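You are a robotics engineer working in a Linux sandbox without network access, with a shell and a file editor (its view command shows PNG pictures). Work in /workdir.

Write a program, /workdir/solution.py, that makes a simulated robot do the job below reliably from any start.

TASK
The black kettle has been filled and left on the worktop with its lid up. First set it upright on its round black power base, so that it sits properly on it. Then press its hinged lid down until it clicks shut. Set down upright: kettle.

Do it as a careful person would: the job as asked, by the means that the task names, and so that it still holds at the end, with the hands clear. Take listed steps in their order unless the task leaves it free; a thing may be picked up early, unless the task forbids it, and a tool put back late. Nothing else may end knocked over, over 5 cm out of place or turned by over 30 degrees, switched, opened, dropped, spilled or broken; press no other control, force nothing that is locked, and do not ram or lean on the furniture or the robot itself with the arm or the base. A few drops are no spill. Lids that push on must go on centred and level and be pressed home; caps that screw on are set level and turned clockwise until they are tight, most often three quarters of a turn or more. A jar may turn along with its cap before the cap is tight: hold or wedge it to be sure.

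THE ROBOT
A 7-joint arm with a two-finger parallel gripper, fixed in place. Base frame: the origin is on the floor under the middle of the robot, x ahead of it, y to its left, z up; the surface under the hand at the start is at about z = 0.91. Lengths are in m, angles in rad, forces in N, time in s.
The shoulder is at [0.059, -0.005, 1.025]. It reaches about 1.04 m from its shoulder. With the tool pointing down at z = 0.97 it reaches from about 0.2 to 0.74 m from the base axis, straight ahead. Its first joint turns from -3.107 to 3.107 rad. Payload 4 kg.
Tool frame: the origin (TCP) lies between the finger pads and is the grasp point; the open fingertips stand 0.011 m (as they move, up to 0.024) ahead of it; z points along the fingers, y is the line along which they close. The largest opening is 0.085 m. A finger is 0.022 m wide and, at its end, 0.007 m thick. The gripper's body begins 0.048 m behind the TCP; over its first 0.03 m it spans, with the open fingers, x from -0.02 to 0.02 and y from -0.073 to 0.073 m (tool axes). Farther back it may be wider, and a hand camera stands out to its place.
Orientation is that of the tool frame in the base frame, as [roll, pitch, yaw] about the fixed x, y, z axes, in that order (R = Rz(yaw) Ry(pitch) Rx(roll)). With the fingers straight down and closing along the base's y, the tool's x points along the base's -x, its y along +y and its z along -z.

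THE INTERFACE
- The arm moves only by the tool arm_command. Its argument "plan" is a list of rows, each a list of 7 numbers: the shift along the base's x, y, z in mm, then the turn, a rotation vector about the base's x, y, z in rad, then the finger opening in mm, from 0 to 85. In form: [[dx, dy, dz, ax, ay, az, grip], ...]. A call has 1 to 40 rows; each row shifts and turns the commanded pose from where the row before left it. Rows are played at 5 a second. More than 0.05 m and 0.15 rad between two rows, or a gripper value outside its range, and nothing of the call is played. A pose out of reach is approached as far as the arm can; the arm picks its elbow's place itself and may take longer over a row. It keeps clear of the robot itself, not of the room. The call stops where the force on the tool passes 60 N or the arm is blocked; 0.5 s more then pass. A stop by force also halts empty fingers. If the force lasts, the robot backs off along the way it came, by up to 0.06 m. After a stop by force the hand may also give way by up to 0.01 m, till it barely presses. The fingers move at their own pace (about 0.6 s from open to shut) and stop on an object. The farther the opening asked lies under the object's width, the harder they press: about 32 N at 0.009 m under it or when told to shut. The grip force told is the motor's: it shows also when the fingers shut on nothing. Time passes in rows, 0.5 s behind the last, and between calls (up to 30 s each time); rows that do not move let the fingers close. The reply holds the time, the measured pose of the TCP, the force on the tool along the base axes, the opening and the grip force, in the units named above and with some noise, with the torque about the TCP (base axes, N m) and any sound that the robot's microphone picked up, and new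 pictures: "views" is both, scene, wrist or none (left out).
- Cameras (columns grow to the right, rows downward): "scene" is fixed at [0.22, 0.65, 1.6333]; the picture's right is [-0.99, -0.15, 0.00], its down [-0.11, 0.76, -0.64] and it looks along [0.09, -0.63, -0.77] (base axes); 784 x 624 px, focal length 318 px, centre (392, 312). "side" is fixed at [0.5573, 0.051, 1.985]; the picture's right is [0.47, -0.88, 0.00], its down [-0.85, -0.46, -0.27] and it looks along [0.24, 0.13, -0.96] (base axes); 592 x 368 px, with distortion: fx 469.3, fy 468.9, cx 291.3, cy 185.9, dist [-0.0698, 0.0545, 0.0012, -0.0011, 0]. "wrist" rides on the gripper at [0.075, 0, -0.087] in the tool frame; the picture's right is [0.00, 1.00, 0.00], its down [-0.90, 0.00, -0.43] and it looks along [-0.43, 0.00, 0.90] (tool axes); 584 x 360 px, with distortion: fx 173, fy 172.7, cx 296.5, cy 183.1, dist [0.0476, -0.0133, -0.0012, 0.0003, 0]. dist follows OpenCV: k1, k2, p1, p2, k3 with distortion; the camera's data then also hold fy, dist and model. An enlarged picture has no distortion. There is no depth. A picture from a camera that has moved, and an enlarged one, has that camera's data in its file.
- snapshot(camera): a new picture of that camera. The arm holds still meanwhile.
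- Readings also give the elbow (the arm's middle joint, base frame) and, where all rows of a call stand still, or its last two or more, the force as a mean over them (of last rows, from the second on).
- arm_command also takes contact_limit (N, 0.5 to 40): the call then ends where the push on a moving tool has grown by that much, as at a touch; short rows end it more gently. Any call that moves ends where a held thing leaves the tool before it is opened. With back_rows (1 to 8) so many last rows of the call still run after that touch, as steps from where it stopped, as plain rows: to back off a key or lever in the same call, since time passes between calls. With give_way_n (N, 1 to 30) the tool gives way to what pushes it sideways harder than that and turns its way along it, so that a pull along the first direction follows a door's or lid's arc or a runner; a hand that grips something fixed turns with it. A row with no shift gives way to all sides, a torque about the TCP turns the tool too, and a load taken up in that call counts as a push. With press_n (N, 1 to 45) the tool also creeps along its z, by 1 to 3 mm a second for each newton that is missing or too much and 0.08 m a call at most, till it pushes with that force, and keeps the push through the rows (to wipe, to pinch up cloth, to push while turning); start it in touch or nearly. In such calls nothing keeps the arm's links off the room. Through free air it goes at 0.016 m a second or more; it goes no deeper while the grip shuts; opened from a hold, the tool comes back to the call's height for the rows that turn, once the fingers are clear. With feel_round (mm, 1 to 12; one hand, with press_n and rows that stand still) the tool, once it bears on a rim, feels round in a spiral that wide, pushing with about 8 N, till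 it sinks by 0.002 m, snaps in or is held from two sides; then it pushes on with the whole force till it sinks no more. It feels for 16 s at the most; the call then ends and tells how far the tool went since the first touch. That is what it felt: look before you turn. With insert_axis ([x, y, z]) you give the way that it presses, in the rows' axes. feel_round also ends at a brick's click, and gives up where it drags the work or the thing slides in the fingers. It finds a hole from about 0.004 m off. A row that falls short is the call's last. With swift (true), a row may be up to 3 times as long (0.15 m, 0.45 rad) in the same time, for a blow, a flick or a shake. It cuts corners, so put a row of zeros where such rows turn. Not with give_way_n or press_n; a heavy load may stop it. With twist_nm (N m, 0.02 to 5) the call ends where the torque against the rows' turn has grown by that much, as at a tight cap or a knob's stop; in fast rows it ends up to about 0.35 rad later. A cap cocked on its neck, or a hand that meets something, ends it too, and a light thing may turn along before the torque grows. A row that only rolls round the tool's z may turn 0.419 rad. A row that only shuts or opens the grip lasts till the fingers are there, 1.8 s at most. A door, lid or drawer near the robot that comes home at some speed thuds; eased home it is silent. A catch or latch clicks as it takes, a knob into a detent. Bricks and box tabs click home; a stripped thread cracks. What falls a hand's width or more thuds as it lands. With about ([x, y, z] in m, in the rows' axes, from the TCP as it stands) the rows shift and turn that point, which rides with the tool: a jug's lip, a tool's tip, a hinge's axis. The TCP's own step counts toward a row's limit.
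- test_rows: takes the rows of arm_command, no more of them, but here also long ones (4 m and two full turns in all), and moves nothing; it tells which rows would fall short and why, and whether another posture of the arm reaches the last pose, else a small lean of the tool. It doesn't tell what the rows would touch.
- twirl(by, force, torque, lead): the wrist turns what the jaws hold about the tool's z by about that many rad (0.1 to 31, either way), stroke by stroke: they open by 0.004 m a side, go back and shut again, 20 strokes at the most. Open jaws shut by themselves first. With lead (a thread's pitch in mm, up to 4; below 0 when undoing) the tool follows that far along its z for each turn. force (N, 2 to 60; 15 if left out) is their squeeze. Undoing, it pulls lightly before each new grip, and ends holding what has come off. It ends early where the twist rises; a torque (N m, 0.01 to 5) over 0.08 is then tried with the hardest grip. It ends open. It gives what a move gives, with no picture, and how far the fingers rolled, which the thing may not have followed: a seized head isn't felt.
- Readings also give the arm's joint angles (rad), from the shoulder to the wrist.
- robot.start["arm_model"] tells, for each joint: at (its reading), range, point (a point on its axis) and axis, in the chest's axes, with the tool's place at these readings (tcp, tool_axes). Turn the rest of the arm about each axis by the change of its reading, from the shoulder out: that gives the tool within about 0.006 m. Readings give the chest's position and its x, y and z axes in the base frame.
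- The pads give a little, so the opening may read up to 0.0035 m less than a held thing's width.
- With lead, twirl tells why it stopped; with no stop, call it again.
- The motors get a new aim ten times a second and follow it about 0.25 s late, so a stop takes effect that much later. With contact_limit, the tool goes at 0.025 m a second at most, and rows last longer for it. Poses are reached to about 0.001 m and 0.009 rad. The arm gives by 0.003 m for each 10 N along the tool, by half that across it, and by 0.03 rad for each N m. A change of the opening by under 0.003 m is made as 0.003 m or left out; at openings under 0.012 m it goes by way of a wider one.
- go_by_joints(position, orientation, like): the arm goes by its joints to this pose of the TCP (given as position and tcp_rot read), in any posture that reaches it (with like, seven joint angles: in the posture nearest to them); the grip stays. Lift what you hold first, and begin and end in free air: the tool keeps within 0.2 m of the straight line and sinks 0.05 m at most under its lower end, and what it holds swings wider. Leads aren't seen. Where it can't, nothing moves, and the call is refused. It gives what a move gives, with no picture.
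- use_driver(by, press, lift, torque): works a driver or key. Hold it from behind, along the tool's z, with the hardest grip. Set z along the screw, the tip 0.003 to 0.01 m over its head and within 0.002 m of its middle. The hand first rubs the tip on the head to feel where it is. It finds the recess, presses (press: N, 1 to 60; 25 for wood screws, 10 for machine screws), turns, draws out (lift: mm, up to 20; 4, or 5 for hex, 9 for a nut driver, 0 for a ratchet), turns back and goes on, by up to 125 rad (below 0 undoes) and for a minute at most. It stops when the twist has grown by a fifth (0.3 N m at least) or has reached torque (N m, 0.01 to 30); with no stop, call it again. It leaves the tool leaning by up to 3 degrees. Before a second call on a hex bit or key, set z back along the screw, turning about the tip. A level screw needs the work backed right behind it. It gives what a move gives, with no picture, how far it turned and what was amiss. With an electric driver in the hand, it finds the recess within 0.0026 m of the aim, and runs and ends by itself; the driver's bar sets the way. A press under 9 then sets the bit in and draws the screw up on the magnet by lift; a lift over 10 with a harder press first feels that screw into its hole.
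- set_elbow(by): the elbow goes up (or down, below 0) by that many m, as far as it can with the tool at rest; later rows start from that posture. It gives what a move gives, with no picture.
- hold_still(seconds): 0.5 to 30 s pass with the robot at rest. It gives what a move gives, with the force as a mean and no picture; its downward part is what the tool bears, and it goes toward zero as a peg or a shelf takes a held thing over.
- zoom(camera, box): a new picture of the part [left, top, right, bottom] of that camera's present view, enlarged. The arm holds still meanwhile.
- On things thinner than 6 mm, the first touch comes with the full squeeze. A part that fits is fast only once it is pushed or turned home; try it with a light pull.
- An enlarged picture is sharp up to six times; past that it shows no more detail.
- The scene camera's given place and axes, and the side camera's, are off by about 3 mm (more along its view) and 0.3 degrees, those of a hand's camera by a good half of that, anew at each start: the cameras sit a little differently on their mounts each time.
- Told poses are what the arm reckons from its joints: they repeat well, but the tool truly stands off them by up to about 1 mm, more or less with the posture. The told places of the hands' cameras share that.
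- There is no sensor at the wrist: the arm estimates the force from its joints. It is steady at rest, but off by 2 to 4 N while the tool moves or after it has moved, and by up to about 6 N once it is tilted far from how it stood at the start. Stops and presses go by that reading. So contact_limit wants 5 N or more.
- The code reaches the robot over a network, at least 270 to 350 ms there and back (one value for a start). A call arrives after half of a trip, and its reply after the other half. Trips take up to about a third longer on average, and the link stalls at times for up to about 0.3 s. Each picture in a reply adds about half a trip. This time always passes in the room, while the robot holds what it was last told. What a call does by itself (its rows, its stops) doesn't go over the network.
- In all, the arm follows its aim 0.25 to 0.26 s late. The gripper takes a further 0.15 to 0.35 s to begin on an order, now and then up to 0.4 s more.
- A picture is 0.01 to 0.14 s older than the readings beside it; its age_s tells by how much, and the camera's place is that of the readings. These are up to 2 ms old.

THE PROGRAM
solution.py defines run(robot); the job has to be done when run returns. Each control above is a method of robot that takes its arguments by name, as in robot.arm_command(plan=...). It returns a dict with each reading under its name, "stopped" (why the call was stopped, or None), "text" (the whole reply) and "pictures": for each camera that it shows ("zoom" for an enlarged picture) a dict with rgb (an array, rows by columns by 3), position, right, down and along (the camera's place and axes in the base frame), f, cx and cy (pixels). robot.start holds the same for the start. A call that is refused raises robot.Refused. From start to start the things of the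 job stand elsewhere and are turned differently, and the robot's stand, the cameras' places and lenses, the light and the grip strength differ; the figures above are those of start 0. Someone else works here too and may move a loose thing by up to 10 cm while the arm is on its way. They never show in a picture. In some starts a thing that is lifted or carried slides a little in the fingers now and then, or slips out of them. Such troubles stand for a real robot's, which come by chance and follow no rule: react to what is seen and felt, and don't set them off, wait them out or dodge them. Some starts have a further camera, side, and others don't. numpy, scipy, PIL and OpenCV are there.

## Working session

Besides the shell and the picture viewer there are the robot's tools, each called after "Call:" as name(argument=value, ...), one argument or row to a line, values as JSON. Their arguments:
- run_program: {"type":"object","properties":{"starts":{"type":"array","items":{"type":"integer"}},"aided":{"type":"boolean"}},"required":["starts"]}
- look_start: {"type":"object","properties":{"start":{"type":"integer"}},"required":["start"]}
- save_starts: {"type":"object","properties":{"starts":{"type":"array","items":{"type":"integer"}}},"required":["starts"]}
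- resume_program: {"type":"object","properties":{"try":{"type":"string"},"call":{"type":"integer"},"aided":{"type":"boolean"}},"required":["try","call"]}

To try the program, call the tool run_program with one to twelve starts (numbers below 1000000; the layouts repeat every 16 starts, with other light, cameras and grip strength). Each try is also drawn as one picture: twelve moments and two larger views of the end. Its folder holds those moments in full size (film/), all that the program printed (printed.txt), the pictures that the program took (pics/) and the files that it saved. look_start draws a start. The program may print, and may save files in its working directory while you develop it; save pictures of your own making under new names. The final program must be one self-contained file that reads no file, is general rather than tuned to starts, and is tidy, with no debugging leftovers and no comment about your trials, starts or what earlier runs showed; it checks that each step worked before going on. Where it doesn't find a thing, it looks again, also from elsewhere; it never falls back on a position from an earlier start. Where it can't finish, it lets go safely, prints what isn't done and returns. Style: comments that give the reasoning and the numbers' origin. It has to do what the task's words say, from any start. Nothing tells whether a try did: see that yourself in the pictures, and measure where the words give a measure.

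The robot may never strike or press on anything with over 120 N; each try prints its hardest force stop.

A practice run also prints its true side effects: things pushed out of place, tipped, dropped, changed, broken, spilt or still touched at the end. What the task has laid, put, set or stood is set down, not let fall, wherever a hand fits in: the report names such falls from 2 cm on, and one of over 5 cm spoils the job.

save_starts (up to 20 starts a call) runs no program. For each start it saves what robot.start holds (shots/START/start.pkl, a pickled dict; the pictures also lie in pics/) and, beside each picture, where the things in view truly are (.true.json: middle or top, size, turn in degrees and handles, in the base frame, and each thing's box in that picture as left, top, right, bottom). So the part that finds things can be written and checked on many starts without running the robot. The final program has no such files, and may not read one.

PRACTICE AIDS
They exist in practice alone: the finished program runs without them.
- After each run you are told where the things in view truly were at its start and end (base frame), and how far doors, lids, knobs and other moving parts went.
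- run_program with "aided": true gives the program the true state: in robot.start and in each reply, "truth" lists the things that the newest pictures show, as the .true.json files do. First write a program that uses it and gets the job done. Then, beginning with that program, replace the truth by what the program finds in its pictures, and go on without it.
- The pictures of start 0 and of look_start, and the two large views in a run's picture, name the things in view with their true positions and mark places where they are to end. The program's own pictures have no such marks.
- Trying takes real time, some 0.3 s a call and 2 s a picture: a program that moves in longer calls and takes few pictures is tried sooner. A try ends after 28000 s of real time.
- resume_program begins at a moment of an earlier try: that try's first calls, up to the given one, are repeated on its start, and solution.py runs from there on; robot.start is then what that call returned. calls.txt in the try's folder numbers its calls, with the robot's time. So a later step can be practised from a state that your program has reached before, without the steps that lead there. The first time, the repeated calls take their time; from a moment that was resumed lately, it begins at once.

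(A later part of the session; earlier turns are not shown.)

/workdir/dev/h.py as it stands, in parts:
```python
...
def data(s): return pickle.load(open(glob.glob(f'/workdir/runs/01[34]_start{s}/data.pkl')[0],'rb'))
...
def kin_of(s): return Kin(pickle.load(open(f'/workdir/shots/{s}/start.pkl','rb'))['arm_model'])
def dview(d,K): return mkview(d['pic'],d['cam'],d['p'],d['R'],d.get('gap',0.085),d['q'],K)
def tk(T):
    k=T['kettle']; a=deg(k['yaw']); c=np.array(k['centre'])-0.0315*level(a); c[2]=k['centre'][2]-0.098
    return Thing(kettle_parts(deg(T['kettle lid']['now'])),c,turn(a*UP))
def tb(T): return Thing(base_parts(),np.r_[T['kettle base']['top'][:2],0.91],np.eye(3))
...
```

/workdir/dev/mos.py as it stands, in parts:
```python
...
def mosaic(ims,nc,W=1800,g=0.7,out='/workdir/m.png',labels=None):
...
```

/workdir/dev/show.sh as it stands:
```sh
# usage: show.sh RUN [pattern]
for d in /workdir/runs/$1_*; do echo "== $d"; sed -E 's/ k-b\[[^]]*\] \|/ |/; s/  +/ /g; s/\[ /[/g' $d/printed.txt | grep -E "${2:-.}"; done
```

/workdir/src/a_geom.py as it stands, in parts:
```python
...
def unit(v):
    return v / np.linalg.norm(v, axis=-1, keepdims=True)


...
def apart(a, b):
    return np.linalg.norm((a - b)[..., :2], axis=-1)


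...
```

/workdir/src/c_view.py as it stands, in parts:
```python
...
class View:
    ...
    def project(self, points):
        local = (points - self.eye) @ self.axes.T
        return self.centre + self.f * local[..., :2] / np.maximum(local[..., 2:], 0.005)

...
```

View /workdir/start0/pics/000_scene.png

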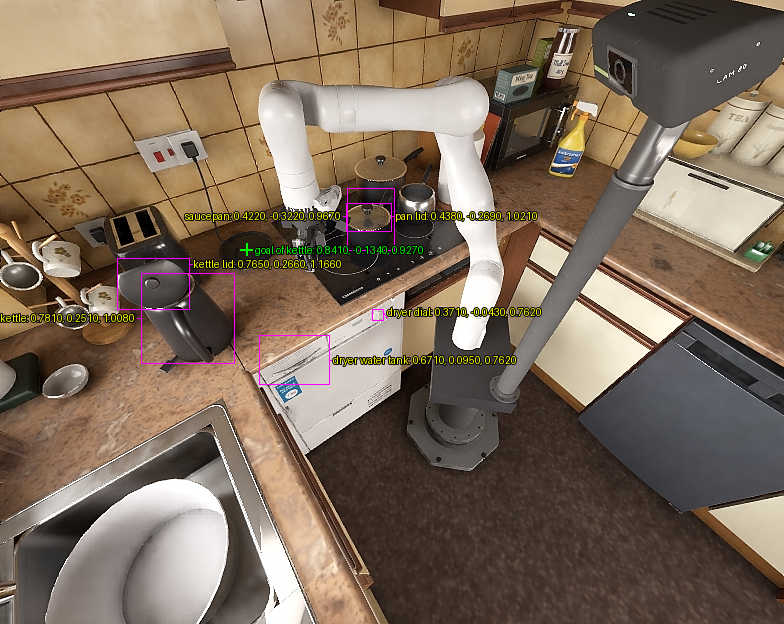

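```bash
cd /workdir && ls runs; ls runs/020_start14 runs/020_start14/film; sh dev/show.sh 020; cat dev/kin.py dev/mos.py
```

```text
002_start0
002_start4
002_start9
004_start8
005_start4
006_start8
007_start4
008_start24
009_start5
010_start4
011_start4
012_start14
013_start0
013_start1
013_start11
013_start13
013_start2
013_start5
013_start6
013_start7
014_start10
014_start12
014_start14
014_start15
014_start3
014_start4
014_start8
014_start9
015_start3
016_start13
016_start14
017_start10
017_start3
017_start8
018_start3
019_start13
019_start14
019_start2
020_start13
020_start14
020_start2
021_start13
022_start13
runs/020_start14:
calls.txt
data.pkl
film
film.png
pics
printed.txt
solution.py

runs/020_start14/film:
00_0s.png
01_12s.png
02_17s.png
03_30s.png
04_41s.png
05_51s.png
06_57s.png
07_67s.png
08_81s.png
09_94s.png
10_100s.png
11_111s.png
== /workdir/runs/020_start13
 swing [-0.7 -0.1 -0.6 1.2 -0.1 2. -3.1] [-0.2 -0.4 0. 1.8 -0.1 0.9 0.1] far top 1.42 low 1.22
 15.5 survey K [710 87 910] y157 ln[0. 0.] s0.42 B s0.44 | eK[1 -2 0] ey-0.6 eB[4 -1] T k-b[-178 309 0] ln[0. 0.2] by52 lid82 | F[-2 4 -1] g85.2/0
 swing [-0.2 -0.4 0. 1.8 -0.1 0.9 0.1] [0.2 -0.6 -0. 2. 0.1 0.7 -0.1] far top 1.42 low 1.26
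 20.2 find 1.43 0.59 0.6
 20.2 kettle K [711 86 910] y157 ln[0. 0.] s0.59 B s0.44 | eK[2 -2 0] ey0.2 eB[4 -1] T k-b[-178 309 0] ln[0. 0.2] by52 lid82 | F[-1 3 -1] g85.2/0
 swing [0.2 -0.6 -0. 2. 0.1 0.7 -0.1] [-0.3 0. 0. 1.5 -0.1 0.7 0.1] far top 1.48 low 1.26
 24.5 cord 830.0 [4.74, 2.32]
 24.5 base K [711 86 910] y157 ln[0. 0.] s0.59 B s0.58 | eK[2 -2 0] ey0.2 eB[2 1] T k-b[-178 309 0] ln[0. 0.2] by52 lid82 | F[-2 4 -1] g85.2/0
 24.5 route [-116.0, 152.0, 105.0] [-45.0, 81.0, 105.0] [-3.0, 38.0, 105.0] [17.0, 17.0, 105.0] [0.0, 0.0, 105.0]
 swing [-0.3 0. 0. 1.5 -0.1 0.7 0.1] [-0.5 0.3 -0. 1.2 -1. 1.6 1.8] far top 1.47 low 1.20
 36.0 ready K [709 89 910] y157 ln[0. 0.] s0.67 B s0.58 | eK[0 1 0] ey0.0 eB[2 1] T k-b[-178 309 0] ln[0. 0.2] by52 lid82 | F[0 0 -2] g47.3/0 q[-0.5 0.5 -0. 1.8 -1.1 1.2 2.5]
 51.0 match 0.0 -6.0
 51.0 hold K [713 97 945] y160 ln[1.3 1.4] s0.71 B s0.35 | eK[1 2 -1] ey0.3 eB[-1 5] T k-b[-175 316 36] ln[0.9 1.2] by52 lid82 | F[0 0 -15] g45.1/20
 56.8 match -3.0 -3.0
 56.8 hold K [740 19 940] y133 ln[-1.3 -0.4] s0.64 B s0.03 | eK[1 5 -5] ey0.8 eB[0 4] T k-b[-148 236 35] ln[-0.6 -0.5] by52 lid82 | F[1 0 -16] g45.1/20
 62.8 match -3.0 0.0
 62.8 hold K [770 -66 942] y105 ln[0.4 -0.1] s0.65 B s0.00 | eK[3 1 -5] ey0.4 eB[0 4] T k-b[-121 154 36] ln[0.8 0. ] by52 lid82 | F[-2 3 -16] g45.1/21
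 68.7 match -3.0 0.0
 68.7 hold K [842 -135 943] y105 ln[-0.1 -0.1] s0.63 B s0.54 | eK[4 1 -6] ey0.5 eB[-2 6] T k-b[-49 85 38] ln[0.6 -0. ] by52 lid82 | F[0 4 -15] g45.1/21
 73.3 match -3.0 -3.0
 73.3 hold K [881 -176 942] y105 ln[-0.2 -0.3] s0.62 B s0.56 | eK[3 2 -6] ey-0.1 eB[-1 7] T k-b[-9 43 37] ln[0.8 -0.3] by52 lid82 | F[1 4 -15] g45.1/21
 76.8 match -6.0 0.0
 76.8 hold K [902 -197 930] y105 ln[0.2 -0.3] s0.63 B s0.53 | eK[4 2 -5] ey0.1 eB[0 5] T k-b[10 22 25] ln[1.1 -0.6] by53 lid82 | F[-2 4 -12] g45.1/21
 STOP stopped in row 8: the arm was blocked; the commanded pose is now the measured one
 80.8 match 0.0 0.0
 80.8 hold K [898 -215 929] y109 ln[0.7 0.7] s0.60 B s0.52 | eK[3 1 -5] ey-0.1 eB[-2 7] T k-b[3 16 24] ln[1.3 0.7] by62 lid82 | F[-2 4 -11] g45.1/19
 84.4 match -3.0 0.0
 84.4 hold K [895 -222 927] y111 ln[-0.7 0.2] s0.59 B s0.49 | eK[2 1 -6] ey-0.0 eB[-1 5] T k-b[-3 16 23] ln[0.1 0.5] by68 lid82 | F[-1 4 -14] g45.1/19
 87.8 match -3.0 -3.0
 87.8 hold K [895 -232 926] y113 ln[-0.8 -0.4] s0.61 B s0.50 | eK[3 3 -6] ey-0.0 eB[-2 4] T k-b[-4 10 21] ln[0.6 -0.6] by72 lid82 | F[0 3 -13] g45.1/18
 STOP stopped in row 8: the arm was blocked; the commanded pose is now the measured one
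 91.8 lost K [892 -241 922] y113 ln[-0.3 -1.2] s0.61 B s0.50 | eK[-1 0 -6] ey-1.5 eB[0 6] T k-b[-1 6 17] ln[0.7 -0.6] by76 lid82 | F[-1 4 -9] g45.1/19
 STOP stopped in row 8: the force on the tool changed by as much as was asked; the commanded pos
 94.1 down K [893 -240 921] y113 ln[0.2 -0.9] s0.61 B s0.50 | eK[-1 1 -6] ey-0.9 eB[0 6] T k-b[-2 5 18] ln[1.7 -0.3] by76 lid82 | F[-2 4 -7] g44.9/17
 swing [-0.3 0.1 0.2 1.4 -0.8 1. 1.2] [-0.2 -0. 0.1 1.7 -0.1 0.5 0.1] far top 1.46 low 1.24
110.4 seated? K [895 -241 925] y114 ln[-0.3 0.2] s0.69 B s0.51 | eK[3 1 -1] ey0.4 eB[2 0] T k-b[-2 5 16] ln[0.1 -0. ] by76 lid82 | F[-2 3 -2] g46.8/0
110.4 top 0.8
122.0 pushed K [895 -241 925] y114 ln[-0.3 0.2] s0.69 B s0.51 | eK[3 1 -1] ey0.4 eB[2 0] T k-b[-2 5 16] ln[0.1 -0. ] by76 lid3 | F[2 2 -1] g0.0/26 q[-0.6 0.9 0.1 0.6 -1.3 1.1 1.3]
 STOP stopped in row 13: the force on the tool changed by as much as was asked; the commanded po
127.1 press 2.31 -0.2
128.8 press 1.81 2.5
130.4 press 1.51 3.9
132.0 press 1.11 6.5
133.6 press 0.81 8.6
 heard: click 135.3
135.3 pressed 1.0 -1.79 9.7
 swing [-0.9 0.3 0.2 1.3 -1.2 1.5 1.6] [-0.3 -0. 0. 1.7 -0.1 0.5 0.1] far top 1.44 low 1.19
147.6 seated? K [895 -241 925] y113 ln[-0.2 -0.1] s0.64 B s0.50 | eK[3 0 -1] ey-0.1 eB[2 0] T k-b[-2 5 16] ln[0.1 -0. ] by76 lid-0 | F[-1 3 -2] g0.0/27
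147.6 top 0.0
== /workdir/runs/020_start14
 swing [-0.2 0.3 -0.6 0.9 0.2 2.1 2.9] [-0.2 -0.4 0. 1.8 -0. 0.9 0.1] far top 1.53 low 1.23
 11.4 survey K [719 146 910] y108 ln[-0. -0.] s0.42 B s0.52 | eK[0 -2 0] ey-0.4 eB[3 1] T k-b[-103 297 0] ln[0.1 -0.1] by58 lid82 | F[1 0 -1] g85.3/0
 swing [-0.2 -0.4 0. 1.8 -0. 0.9 0.1] [0.4 -0.5 0. 2. 0.2 0.7 -0.2] far top 1.43 low 1.26
 16.5 find 1.43 0.49 0.33
 16.5 kettle K [721 149 910] y108 ln[0. -0.] s0.49 B s0.52 | eK[2 1 0] ey0.4 eB[3 1] T k-b[-103 297 0] ln[0.1 -0.1] by58 lid82 | F[1 0 -1] g85.3/0
 swing [0.4 -0.5 0. 2. 0.2 0.7 -0.2] [-0.2 -0.2 0. 1.7 -0. 0.8 0.1] far top 1.44 low 1.26
 20.7 cord 1074.0 [-10.02, -14.3]
 20.7 base K [721 149 910] y108 ln[0. -0.] s0.49 B s0.66 | eK[2 1 0] ey0.4 eB[0 0] T k-b[-103 297 0] ln[0.1 -0.1] by58 lid82 | F[0 -1 -1] g85.3/0
 20.7 route [-116.0, 152.0, 135.0] [-45.0, 81.0, 135.0] [-3.0, 38.0, 135.0] [17.0, 17.0, 135.0] [0.0, 0.0, 119.0]
 swing [-0.2 -0.2 0. 1.7 -0. 0.8 0.1] [0.4 -0. -0.1 1.6 0.3 0.5 -0.1] far top 1.44 low 1.25
 30.1 ready K [719 150 910] y108 ln[0. -0.] s0.62 B s0.66 | eK[0 2 0] ey0.2 eB[0 0] T k-b[-103 297 0] ln[0.1 -0.1] by58 lid82 | F[2 0 -1] g47.3/0 q[0.2 0.4 -0.4 2.2 2.6 0.5 -2.4]
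 45.3 match 3.0 -6.0
 45.3 hold K [719 148 943] y108 ln[2. -1.2] s0.54 B s0.63 | eK[-2 1 -5] ey-0.6 eB[0 2] T k-b[-103 296 37] ln[2.4 -0.6] by58 lid82 | F[1 1 -15] g44.1/19
 50.4 match -18.0 -24.0
 50.4 hold K [680 46 919] y108 ln[-0.6 -0. ] s0.25 B s0.68 | eK[-34 -20 -11] ey-22.2 eB[5 7] T k-b[-109 214 21] ln[-0.7 -1.4] by58 lid82 | F[1 2 -15] g45.5/26
 56.8 match 15.0 0.0
 56.8 hold K [734 46 948] y158 ln[0.1 -0.7] s0.67 B s0.57 | eK[4 4 -6] ey0.2 eB[0 8] T k-b[-92 191 44] ln[0.6 -0.7] by58 lid82 | F[1 2 -16] g45.2/25
 62.1 match 3.0 0.0
 62.1 hold K [781 -56 949] y137 ln[0.5 0.9] s0.63 B s0.35 | eK[3 -1 1] ey-0.6 eB[1 0] T k-b[-45 94 38] ln[0.1 1.1] by58 lid82 | F[2 3 -15] g45.2/25
 66.9 match 3.0 0.0
 66.9 hold K [820 -110 944] y136 ln[0.2 -0.2] s0.63 B s0.54 | eK[1 -2 2] ey-0.4 eB[3 -2] T k-b[-4 40 33] ln[-0.4 0.5] by58 lid82 | F[2 0 -16] g45.2/24
 70.4 match 0.0 0.0
 70.4 hold K [840 -137 943] y133 ln[-0.1 -0.8] s0.63 B s0.64 | eK[0 -1 1] ey-1.0 eB[4 -3] T k-b[16 13 32] ln[-0.3 -0.3] by58 lid82 | F[1 1 -15] g45.2/24
 75.1 match 3.0 0.0
 75.1 hold K [836 -146 943] y123 ln[0. 1.6] s0.68 B s0.66 | eK[1 -1 0] ey-0.9 eB[5 -3] T k-b[13 4 33] ln[0. 2.2] by58 lid82 | F[1 0 -15] g44.7/24
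 78.5 match 3.0 -3.0
 78.5 hold K [831 -150 940] y125 ln[0.3 0.2] s0.69 B s0.65 | eK[1 -1 0] ey-0.9 eB[5 -4] T k-b[8 1 30] ln[0.2 0.7] by59 lid82 | F[3 2 -14] g44.7/24
 81.4 match 0.0 0.0
 81.4 hold K [828 -154 940] y125 ln[0.1 0.1] s0.70 B s0.66 | eK[2 -2 1] ey-0.7 eB[4 -4] T k-b[3 0 29] ln[-0.3 0.6] by61 lid82 | F[2 1 -15] g44.7/24
 84.3 match 0.0 -3.0
 84.3 hold K [827 -155 940] y125 ln[-0.2 -0.1] s0.70 B s0.67 | eK[1 -2 1] ey-0.8 eB[4 -3] T k-b[3 0 29] ln[-0.5 0.6] by61 lid82 | F[3 1 -15] g44.7/25
 STOP stopped in row 12: the force on the tool changed by as much as was asked; the commanded po
 88.7 down K [827 -157 927] y125 ln[0.7 -0.3] s0.70 B s0.67 | eK[0 -1 0] ey-1.4 eB[4 -3] T k-b[4 -3 18] ln[1.2 0. ] by61 lid82 | F[2 2 -10] g44.4/23
 swing [-1.2 0.2 -0.8 1.5 2.4 -0.9 -1.8] [-0.1 -0.4 0.1 2.2 0.3 0. -0.3] far top 1.48 low 1.25
 swing [-0.1 -0.4 0.1 2.2 0.3 0. -0.3] [-0.2 -0.2 0. 1.8 -0.1 0.5 0.1] far top 1.43 low 1.25
109.9 seated? K [830 -151 925] y129 ln[-0.9 -1.4] s0.45 B s0.68 | eK[2 3 -1] ey2.8 eB[13 -3] T k-b[5 -1 16] ln[-0. 0.1] by61 lid82 | F[0 0 -1] g48.7/0
109.9 top 0.53
== /workdir/runs/020_start2
 swing [0.2 0.2 -0. 0.9 0. 2.1 2.9] [-0.2 -0.4 0. 1.8 -0.1 0.9 0.1] far top 1.53 low 1.24
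 11.8 survey K [640 204 910] y119 ln[-0. -0.] s0.48 B s0.48 | eK[-1 2 0] ey-0.4 eB[0 2] T k-b[-164 319 0] ln[0. 0.1] by55 lid82 | F[0 1 0] g85.3/0
 swing [-0.2 -0.4 0. 1.8 -0.1 0.9 0.1] [0.5 -0.5 0. 1.9 0.2 0.8 -0.3] far top 1.43 low 1.26
 17.3 find 1.43 0.56 0.5
 17.3 kettle K [638 202 910] y119 ln[-0. -0.] s0.56 B s0.48 | eK[-3 1 0] ey-0.5 eB[0 2] T k-b[-164 319 0] ln[0. 0.1] by55 lid82 | F[1 0 0] g85.3/0
 swing [0.5 -0.5 0. 1.9 0.2 0.8 -0.3] [-0.1 -0.2 0. 1.7 -0. 0.8 0. ] far top 1.44 low 1.26
 22.0 cord 1244.0 [4.31, 3.72]
 22.0 base K [638 202 910] y119 ln[-0. -0.] s0.56 B s0.68 | eK[-3 1 0] ey-0.5 eB[-2 1] T k-b[-164 319 0] ln[0. 0.1] by55 lid82 | F[0 1 1] g85.3/0
 22.0 route [-116.0, 152.0, 105.0] [-45.0, 81.0, 105.0] [-3.0, 38.0, 105.0] [17.0, 17.0, 105.0] [0.0, 0.0, 105.0]
 swing [-0.1 -0.2 0. 1.7 -0. 0.8 0. ] [0.6 -0.2 -0. 1.8 0.2 0.5 0.1] far top 1.44 low 1.25
 31.9 ready K [638 201 910] y119 ln[-0. -0.] s0.68 B s0.68 | eK[-2 -1 0] ey-0.3 eB[-2 1] T k-b[-164 319 0] ln[0. 0.1] by55 lid82 | F[0 0 0] g47.2/0 q[-1.7 -0.4 -2. 2.4 0.6 -0.6 -0.5]
 46.3 match -3.0 -3.0
 46.3 hold K [637 200 945] y118 ln[0.7 -0.7] s0.62 B s0.61 | eK[-3 0 -2] ey-0.6 eB[-4 1] T k-b[-166 317 37] ln[1.4 -0.5] by55 lid82 | F[1 0 -13] g44.8/19
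 51.3 match 0.0 -6.0
 51.3 hold K [658 117 934] y110 ln[-0.9 -0.8] s0.54 B s0.55 | eK[-4 -1 -9] ey-1.4 eB[-9 8] T k-b[-143 235 33] ln[0.4 0.1] by55 lid82 | F[-1 1 -13] g45.2/19
 55.9 match 0.0 -3.0
 55.9 hold K [683 36 943] y105 ln[0.4 -0.4] s0.59 B s0.41 | eK[0 0 -10] ey-0.3 eB[-8 8] T k-b[-122 153 43] ln[1.2 0.1] by55 lid82 | F[0 1 -14] g45.2/19
 60.2 match -6.0 0.0
 60.2 hold K [742 -30 945] y101 ln[0.6 -1.6] s0.56 B s0.09 | eK[0 0 -8] ey-0.3 eB[-7 9] T k-b[-63 87 43] ln[1.3 -1. ] by55 lid82 | F[-1 3 -12] g45.2/17
 64.9 match -6.0 -3.0
 64.9 hold K [783 -72 948] y102 ln[0.3 -1.5] s0.58 B s0.68 | eK[0 -1 -3] ey0.3 eB[-2 2] T k-b[-22 47 41] ln[0.3 -1.2] by56 lid82 | F[0 0 -12] g45.6/18
 68.4 match -6.0 -15.0
 68.4 hold K [809 -100 932] y102 ln[-0.9 -2.3] s0.45 B s0.73 | eK[-1 2 -15] ey0.1 eB[-11 13] T k-b[-8 29 36] ln[0.3 -1.8] by62 lid82 | F[0 3 -12] g45.6/18
 72.4 match -6.0 0.0
 72.4 hold K [810 -116 947] y105 ln[0.4 2.2] s0.52 B s0.68 | eK[-1 2 -6] ey-0.5 eB[-4 5] T k-b[-9 15 44] ln[1.2 2.2] by63 lid82 | F[0 2 -13] g45.6/18
 76.8 match -3.0 -12.0
 76.8 hold K [817 -128 937] y106 ln[-0. 0.5] s0.56 B s0.66 | eK[-2 -1 -8] ey-0.7 eB[-6 5] T k-b[-7 11 35] ln[0.5 1. ] by67 lid82 | F[-1 2 -10] g45.2/17
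 80.6 match -6.0 -3.0
 80.6 hold K [819 -135 940] y105 ln[-0. -0.2] s0.58 B s0.64 | eK[-1 0 -7] ey0.4 eB[-6 6] T k-b[-11 7 37] ln[0.6 -0. ] by68 lid82 | F[-2 2 -12] g45.2/18
 83.7 match -6.0 -6.0
 83.7 hold K [821 -137 941] y104 ln[0.2 -0.7] s0.58 B s0.66 | eK[-1 -1 -6] ey0.0 eB[-5 5] T k-b[-9 7 37] ln[0.2 -0.5] by69 lid82 | F[-1 2 -12] g45.2/18
 86.7 match -6.0 -6.0
 86.7 hold K [822 -138 942] y103 ln[-0.1 -0.4] s0.59 B s0.60 | eK[-4 -1 -6] ey-0.8 eB[-5 4] T k-b[-6 7 37] ln[0.3 0.2] by69 lid82 | F[-2 1 -11] g45.2/18
 STOP stopped in row 13: the force on the tool changed by as much as was asked; the commanded po
 91.2 down K [822 -141 932] y103 ln[2.5 -1.1] s0.59 B s0.60 | eK[-7 0 -7] ey-1.9 eB[-9 6] T k-b[-6 4 28] ln[3.8 -0.2] by71 lid82 | F[2 3 -8] g44.4/15
 swing [-2.7 -0.3 -1.8 1.5 1.8 -1.3 -1.4] [-0.1 -0.4 0.1 2.2 0.1 0. -0.1] far top 1.53 low 1.25
 swing [-0.1 -0.4 0.1 2.2 0.1 0. -0.1] [-0.2 -0.3 0. 1.9 -0. 0.5 0.1] far top 1.43 low 1.25
112.0 seated? K [833 -142 931] y108 ln[3.8 -4.5] s0.55 B s0.66 | eK[1 -1 -2] ey0.7 eB[0 1] T k-b[-5 7 22] ln[3.6 -4. ] by73 lid82 | F[0 2 0] g46.1/0
112.0 top 0.65
import numpy as np,pickle
from scipy.spatial.transform import Rotation as Rot
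np.set_printoptions(precision=3,suppress=True,linewidth=200)
class Kin:
    def __init__(s,m,chest=(0,0,1.0249)):
        s.at=np.array(m['at']); s.lim=np.array(m['range']); s.P=np.array(m['point'])+chest; s.A=np.array(m['axis']); s.A/=np.linalg.norm(s.A,axis=1)[:,None]
        s.tcp=np.array(m['tcp'])+chest; s.R0=np.array(m['tool_axes']).T
    def fk(s,q):
        R=np.eye(3); t=np.zeros(3); P=[];A=[]
        for i in range(7):
            P.append(R@s.P[i]+t); A.append(R@s.A[i])
            r=Rot.from_rotvec(s.A[i]*(q[i]-s.at[i])).as_matrix()
            t=t+R@(s.P[i]-r@s.P[i]); R=R@r
        return R@s.tcp+t,R@s.R0,np.array(P),np.array(A)
    def jac(s,q):
        p,R,P,A=s.fk(q); return p,R,np.vstack([np.cross(A,p-P).T,A.T])
    def ik(s,p,R,q0=None,ref=None):
        b=np.arctan2(p[1],p[0])
        ref=np.array([b,0.6,0,1.3,0,0.8,0.]) if ref is None else ref
        q=ref.copy() if q0 is None else np.array(q0,float)
        w=np.array([0,0,1,0,0.05,0,0.02])
        for it in range(300):
            pp,RR,J=s.jac(q); e=np.r_[p-pp,Rot.from_matrix(R@RR.T).as_rotvec()]
            Jp=J.T@np.linalg.inv(J@J.T+1e-4*np.eye(6))
            dq=Jp@e+0.3*(np.eye(7)-Jp@J)@(w*(ref-q))*(it<280)
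            q+=dq*min(1,0.2/np.abs(dq).max())
        return q,np.linalg.norm(e)
import sys,cv2,numpy as np
def mosaic(ims,nc,W=1800,g=0.7,out='/workdir/m.png',labels=None):
    w=W//nc; L=[]
    for i,im in enumerate(ims):
        im=(255*(im/255.)**g).astype(np.uint8); sc=w/im.shape[1]
        if im.shape[0]*sc>w: sc=w/im.shape[0]
        im=cv2.resize(im,None,fx=sc,fy=sc,interpolation=cv2.INTER_AREA if sc<1 else cv2.INTER_CUBIC)
        if labels: cv2.putText(im,str(labels[i]),(4,18),0,0.6,(0,255,255),2)
        L.append(im)
    while len(L)%nc: L.append(L[0][:1]*0)
    rows=[]
    for i in range(0,len(L),nc):
        H=max(x.shape[0] for x in L[i:i+nc]); rows.append(np.hstack([np.pad(x[:,:w],((0,H-x.shape[0]),(0,max(0,w-x.shape[1])),(0,0))) for x in L[i:i+nc]]))
    cv2.imwrite(out,np.vstack(rows))
if __name__=='__main__':
    nc=int(sys.argv[1]); fs=sys.argv[2:]
    mosaic([cv2.imread(f) for f in fs],nc,labels=[f.split('/')[-3][4:]+' '+f.split('/')[-1][:-4] if f.count('/')>1 else f for f in fs])
```

```bash
cd /workdir && python3 - <<'E'
exec(open('dev/h.py').read())
for s in (0,1):
    D=data(s); print([(d.get('tag'),d['cam'],d['pic']['rgb'].shape) for d in D]); print(D[0].keys())
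E
ls runs/013_start0; cat dev/v13.py
```

```text
[('start', 'scene', (624, 784, 3)), ('start', 'wrist', (360, 584, 3)), ('start', 'side', (368, 592, 3)), ('up', 'scene', (624, 784, 3)), ('up k', 'scene', (624, 784, 3)), ('up b', 'scene', (624, 784, 3)), ('up', 'side', (368, 592, 3)), ('up k', 'side', (373, 592, 3)), ('up b', 'side', (373, 592, 3)), ('survey', 'wrist', (360, 584, 3)), ('survey k', 'wrist', (359, 584, 3)), ('survey b', 'wrist', (359, 584, 3)), ('near', 'wrist', (360, 584, 3)), ('near b', 'wrist', (359, 584, 3))]
dict_keys(['tag', 'cam', 'zoom', 'pic', 'q', 'p', 'R', 'truth'])
[('start', 'scene', (624, 784, 3)), ('start', 'wrist', (360, 584, 3)), ('start', 'side', (368, 592, 3)), ('up', 'scene', (624, 784, 3)), ('up k', 'scene', (624, 784, 3)), ('up b', 'scene', (624, 784, 3)), ('up', 'side', (368, 592, 3)), ('up k', 'side', (373, 592, 3)), ('up b', 'side', (373, 592, 3)), ('survey', 'wrist', (360, 584, 3)), ('survey k', 'wrist', (359, 584, 3)), ('survey b', 'wrist', (359, 584, 3)), ('near', 'wrist', (360, 584, 3)), ('near b', 'wrist', (359, 584, 3))]
dict_keys(['tag', 'cam', 'zoom', 'pic', 'q', 'p', 'R', 'truth'])
calls.txt
data.pkl
film
film.png
pics
printed.txt
solution.py
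import pickle,sys,numpy as np,cv2,glob
sys.path.insert(0,'dev'); from off import *
tag,cam=sys.argv[1],sys.argv[2]
S=[int(x) for x in sys.argv[3].split(',')]; nc=int(sys.argv[4]) if len(sys.argv)>4 else 4
ims=[]
for s in S:
    D=pickle.load(open(glob.glob(f'runs/01[34]_start{s}/data.pkl')[0],'rb'))
    for d in D:
        if d['tag']==tag and d['cam']==cam:
            im=gam(d['pic']['rgb'],0.7); print(s,im.shape,d['pic']['f'],d['truth']['kettle base']['yaw'])
            h,w=im.shape[:2]; sc=1800/nc/w; im=cv2.resize(im,None,fx=sc,fy=sc,interpolation=cv2.INTER_AREA); cv2.putText(im,str(s),(5,25),0,0.9,(255,255,0),2); ims.append(im)
H=max(i.shape[0] for i in ims); W=max(i.shape[1] for i in ims)
ims=[np.pad(i,((0,H-i.shape[0]),(0,W-i.shape[1]),(0,0))) for i in ims]
while len(ims)%nc: ims.append(ims[0]*0)
save('m.png',np.vstack([np.hstack(ims[i:i+nc]) for i in range(0,len(ims),nc)]))
```

```bash
cd /workdir && cat > dev/r1.py <<'E'
exec(open('dev/h.py').read())
ims=[]
for s in range(16):
    D=data(s); d=[x for x in D if x['tag']=='near b'][0]; T=d['truth']
    v=dview(d,kin_of(s)); b=tb(T)
    d2=[x for x in D if x['tag']=='near'][0]; v2=dview(d2,kin_of(s))
    # top-down rectified: up = +x (outward), left = +y
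    sp=np.arange(-220,220)*0.001
    rot=0 if s!=5 else 0
    g=b.foot+np.stack(np.meshgrid(-sp,-sp,[0.017],indexing='ij'),-1)[:,:,0]
    px=v.project(g).astype(np.float32); im=cv2.remap(v.rgb,px[...,0],px[...,1],cv2.INTER_LINEAR)
    px=v2.project(g).astype(np.float32); im2=cv2.remap(v2.rgb,px[...,0],px[...,1],cv2.INTER_LINEAR)
    im=np.where(im.max(2,keepdims=True)==0,im2,im)[:,:,::-1].copy()
    k=tk(T); dv=unit((k.foot-b.foot)[:2])
    cv2.arrowedLine(im,(220,220),(int(220-200*dv[1]),int(220-200*dv[0])),(0,255,0),1,tipLength=0.03)
    ims.append(im); print(s,b.foot[:2],'r %.3f'%apart(b.foot,0),'byaw',T['kettle base']['yaw'],'k',k.foot[:2],'%.0f'%np.degrees(k.yaw))
mosaic(ims,4,W=1760,g=0.55,labels=list(range(16)))
E
python3 dev/r1.py
```

```text
0 [ 0.841 -0.134] r 0.852 byaw 0.0 k [0.803 0.229] 135
1 [ 0.791 -0.218] r 0.820 byaw 138.0 k [0.635 0.244] -106
2 [ 0.805 -0.117] r 0.813 byaw 55.0 k [0.64  0.201] 119
3 [ 0.805 -0.08 ] r 0.809 byaw -67.0 k [0.775 0.263] 166
4 [ 0.882 -0.136] r 0.892 byaw -22.0 k [0.692 0.186] 178
5 [ 0.489 -0.777] r 0.918 byaw -165.0 k [ 0.52  -0.451] 92
6 [ 0.9   -0.153] r 0.913 byaw 21.0 k [0.739 0.235] -92
7 [ 0.893 -0.135] r 0.903 byaw 144.0 k [0.665 0.084] -169
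8 [ 0.856 -0.115] r 0.864 byaw -169.0 k [0.793 0.196] 105
9 [ 0.845 -0.165] r 0.861 byaw -50.0 k [0.599 0.086] -59
10 [ 0.756 -0.107] r 0.764 byaw -52.0 k [0.658 0.231] -71
11 [ 0.824 -0.093] r 0.829 byaw -1.0 k [0.703 0.215] -167
12 [ 0.769 -0.042] r 0.770 byaw -97.0 k [0.616 0.227] -51
13 [ 0.887 -0.221] r 0.914 byaw 52.0 k [0.709 0.088] 157
14 [ 0.823 -0.149] r 0.836 byaw 58.0 k [0.72  0.148] 108
15 [ 0.814 -0.121] r 0.823 byaw -173.0 k [0.677 0.136] 31
```

View /workdir/m.png

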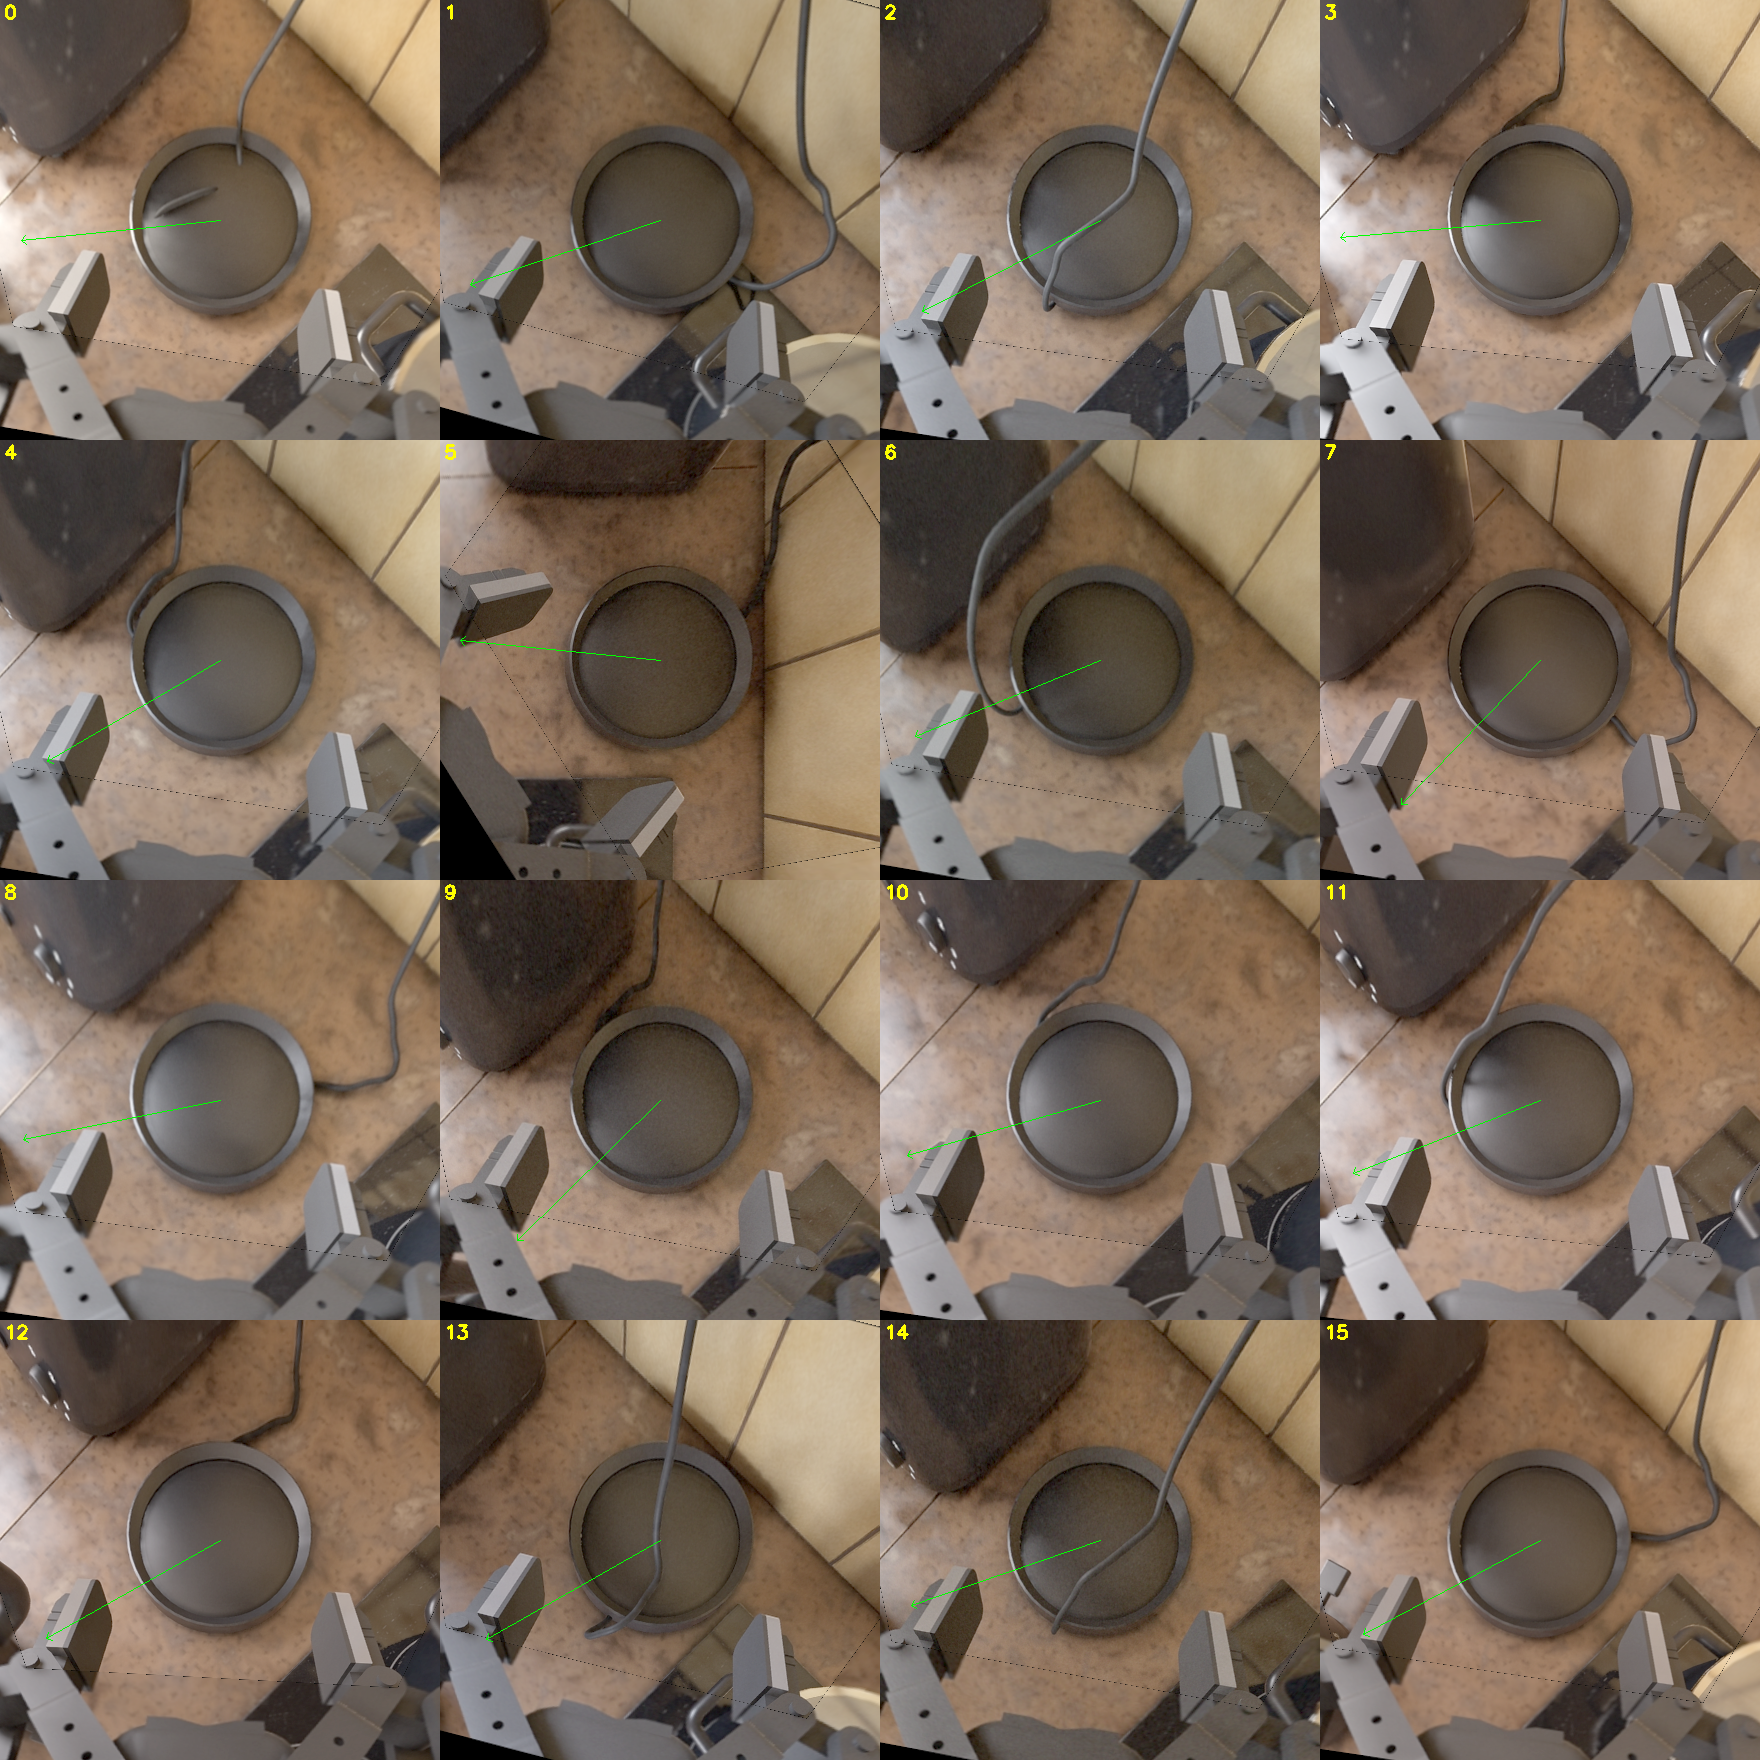

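```bash
cd /workdir && cat runs/021_start13/printed.txt | cut -c1-200 | head -40; echo; cat runs/022_start13/printed.txt | cut -c1-200 | head -40; grep -n "" runs/020_start13/calls.txt | cut -c1-110 | sed -n 14,42p
```

```text
start [ 851.  -55. 1046.] [136.5 -44.8  65.1] [ -0.   4. -16.] [ 1.   0.4 -0.5] [-0.18, 0.68, 0.04, 1.38, -1.35, 0.38, 2.14] [0.32, -0.05, 1.35] 
up 20 [ 852.  -55. 1049.] [138.2 -44.5  63.9] [ -2.   2. -15.] [ 1.1  0.3 -0.4] [-0.15, 0.68, 0.1, 1.35, -1.27, 0.42, 2.03] [0.32, -0.04, 1.35] 
out 10 [ 862.  -55. 1033.] [139.1 -43.5  63.2] [ -1.   3. -14.] [ 0.8 -0.  -0.4] [-0.14, 0.72, 0.11, 1.32, -1.24, 0.42, 2.0] [0.33, -0.04, 1.34] stopped in row 7: the arm was blocked; the command
out 10 [ 871.  -54. 1031.] [139.5 -43.5  63. ] [ -2.   5. -13.] [ 0.7  0.1 -0.5] [-0.12, 0.74, 0.13, 1.28, -1.21, 0.43, 1.95] [0.34, -0.04, 1.34] 
out 10 [ 881.  -54. 1031.] [139.5 -43.5  62.9] [ -2.   2. -14.] [ 1.1  0.2 -0.1] [-0.11, 0.76, 0.16, 1.23, -1.19, 0.45, 1.9] [0.35, -0.04, 1.33] 
out 10 [ 891.  -54. 1030.] [139.4 -43.4  63. ] [ -3.   3. -13.] [ 0.8 -0.1 -0.3] [-0.1, 0.78, 0.18, 1.19, -1.17, 0.46, 1.87] [0.36, -0.04, 1.32] 
wait [ 891.  -54. 1030.] [139.5 -43.4  63. ] [ -3.   4. -13.] [ 0.8 -0.1 -0.3] [-0.1, 0.78, 0.18, 1.19, -1.17, 0.46, 1.86] [0.36, -0.04, 1.32] 
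elbow [ 891.  -54. 1030.] [139.5 -43.4  63. ] [ -3.   3. -12.] [ 0.8  0.  -0.3] [-0.09, 0.78, 0.18, 1.18, -1.18, 0.47, 1.87] [0.36, -0.03, 1.32] 
rest [ 891.  -54. 1030.] [139.5 -43.4  63. ] [ -3.   3. -12.] [ 0.8  0.  -0.3] [-0.09, 0.78, 0.18, 1.18, -1.18, 0.47, 1.87] [0.36, -0.03, 1.32] 
elbow [ 891.  -54. 1030.] [139.5 -43.4  63. ] [ -3.   3. -12.] [ 0.8  0.  -0.3] [-0.09, 0.78, 0.18, 1.18, -1.18, 0.47, 1.87] [0.36, -0.03, 1.32] 
rest [ 891.  -54. 1030.] [139.5 -43.4  63. ] [ -3.   3. -12.] [ 0.9  0.  -0.3] [-0.09, 0.78, 0.18, 1.18, -1.18, 0.47, 1.87] [0.36, -0.03, 1.32] 
elbow [ 891.  -54. 1030.] [139.5 -43.4  63. ] [ -3.   3. -12.] [ 0.8  0.  -0.3] [-0.09, 0.78, 0.18, 1.18, -1.18, 0.47, 1.87] [0.36, -0.03, 1.32] 
rest [ 891.  -54. 1030.] [139.5 -43.4  63. ] [ -3.   3. -12.] [ 0.9  0.  -0.2] [-0.09, 0.78, 0.18, 1.18, -1.18, 0.47, 1.87] [0.36, -0.03, 1.32] 
up 10 [ 891.  -54. 1031.] [140.2 -43.1  62.5] [ -2.   3. -11.] [ 0.8  0.1 -0.2] [-0.08, 0.79, 0.2, 1.17, -1.15, 0.48, 1.83] [0.36, -0.03, 1.32] 
back [ 851.  -54. 1031.] [140.8 -43.3  62.3] [  0.   4. -15.] [1.2 0.4 0.1] [-0.14, 0.7, 0.11, 1.34, -1.22, 0.43, 1.97] [0.33, -0.04, 1.35] 

start [ 739.   57. 1044.] [136.4 -44.6  65.3] [ -2.   4. -16.] [0.04, 0.44, 0.04, 1.83, -2.24, 0.24, 2.96] [0.24, 0.0, 1.41] 
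elbow [ 739.   56. 1045.] [136.4 -44.5  65.4] [ -1.   2. -15.] [0.31, 0.45, 0.42, 1.84, -2.04, 0.37, 2.66] [0.24, 0.05, 1.4] 
elbow [ 740.   56. 1045.] [136.3 -44.5  65.4] [ -1.   2. -15.] [0.31, 0.45, 0.42, 1.84, -2.04, 0.38, 2.66] [0.24, 0.05, 1.4] 
elbow [ 740.   56. 1045.] [136.3 -44.5  65.4] [ -1.   2. -15.] [0.31, 0.45, 0.42, 1.84, -2.04, 0.38, 2.66] [0.24, 0.05, 1.4] 
time: 74.1
position: [0.7395, 0.0559, 1.045]
tcp_rot: [2.379, -0.777, 1.141]
force: [-1.0, 2.2, -15.0]
ft_torque: [1.0, 0.33, -0.25]
finger_gap: 0.0451
grip_force: 20.6
joint angles: [0.307, 0.452, 0.424, 1.843, -2.037, 0.375, 2.665]
elbow: [0.239, 0.0511, 1.4019]
chest position: [0.0004, -0.0001, 1.0249]
chest axes: [[1.0, 0.0, -0.0004], [0.0, 1.0, 0.0], [0.0004, 0.0, 1.0]]
up 20 [ 739.   57. 1064.] [136.4 -44.5  65.4] [ -0.   2. -16.] [0.28, 0.42, 0.38, 1.81, -1.9, 0.33, 2.54] [0.23, 0.04, 1.41] 
in [ 810.  -14. 1063.] [136.3 -44.3  65.5] [ -0.   3. -16.] [0.1, 0.57, 0.38, 1.55, -1.59, 0.47, 2.25] [0.29, 0.02, 1.38] 
in [ 850.  -53. 1064.] [136.5 -44.5  65.3] [ -3.   4. -15.] [0.03, 0.67, 0.42, 1.37, -1.48, 0.56, 2.11] [0.32, 0.0, 1.35] 
out 15 [ 865.  -54. 1063.] [136.4 -44.6  65.2] [ -2.   4. -15.] [0.03, 0.71, 0.42, 1.31, -1.46, 0.57, 2.05] [0.34, 0.0, 1.34] 
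up 5 [ 866.  -53. 1063.] [136.9 -44.4  64.9] [ -2.   4. -16.] [0.04, 0.71, 0.43, 1.3, -1.44, 0.57, 2.03] [0.34, 0.0, 1.34] 
out 15 [ 881.  -53. 1058.] [137.  -43.9  64.9] [  0.   3. -13.] [0.04, 0.75, 0.45, 1.23, -1.4, 0.58, 1.97] [0.35, 0.01, 1.33] 
up 5 [ 882.  -53. 1030.] [139.2 -42.5  63.7] [ -0.   4. -10.] [0.03, 0.79, 0.43, 1.23, -1.38, 0.58, 1.97] [0.36, 0.0, 1.32] stopped in row 7: the arm was blocked; the command
out 15 [ 896.  -53. 1029.] [139.3 -42.2  63.5] [ -3.   6. -11.] [0.04, 0.82, 0.46, 1.16, -1.34, 0.59, 1.9] [0.37, 0.01, 1.31] 
up 5 [ 896.  -53. 1029.] [139.8 -42.1  63.1] [ -1.   4. -12.] [0.04, 0.82, 0.46, 1.15, -1.33, 0.6, 1.87] [0.37, 0.01, 1.31] 
out 15 [ 912.  -53. 1029.] [139.8 -42.   63.2] [-1.  3. -9.] [0.04, 0.86, 0.48, 1.08, -1.3, 0.62, 1.81] [0.38, 0.01, 1.3] 
up 5 [ 912.  -53. 1029.] [140.  -41.8  63. ] [ -1.   2. -10.] [0.04, 0.87, 0.48, 1.07, -1.29, 0.62, 1.8] [0.38, 0.01, 1.3] 
back [ 851.  -53. 1030.] [140.8 -42.2  62.7] [ -1.   3. -15.] [0.04, 0.72, 0.43, 1.34, -1.4, 0.58, 2.03] [0.34, 0.0, 1.34] 
14:14 36.0 s arm_command
15:15 36.4 s zoom
16:16 36.9 s zoom
17:17 38.3 s arm_command
18:18 41.3 s arm_command
19:19 43.7 s arm_command
20:20 46.9 s arm_command
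21:21 51.0 s arm_command
22:22 51.3 s zoom
23:23 51.7 s zoom
24:24 56.8 s arm_command
25:25 57.1 s zoom
26:26 57.6 s zoom
27:27 62.8 s arm_command
28:28 63.2 s zoom
29:29 63.7 s zoom
30:30 68.7 s arm_command
31:31 69.0 s zoom
32:32 69.5 s zoom
33:33 73.3 s arm_command
34:34 73.7 s zoom
35:35 74.1 s zoom
36:36 76.8 s arm_command
37:37 77.1 s zoom
38:38 77.5 s zoom
39:39 80.8 s arm_command
40:40 81.1 s zoom
41:41 81.5 s zoom
42:42 84.4 s arm_command
```

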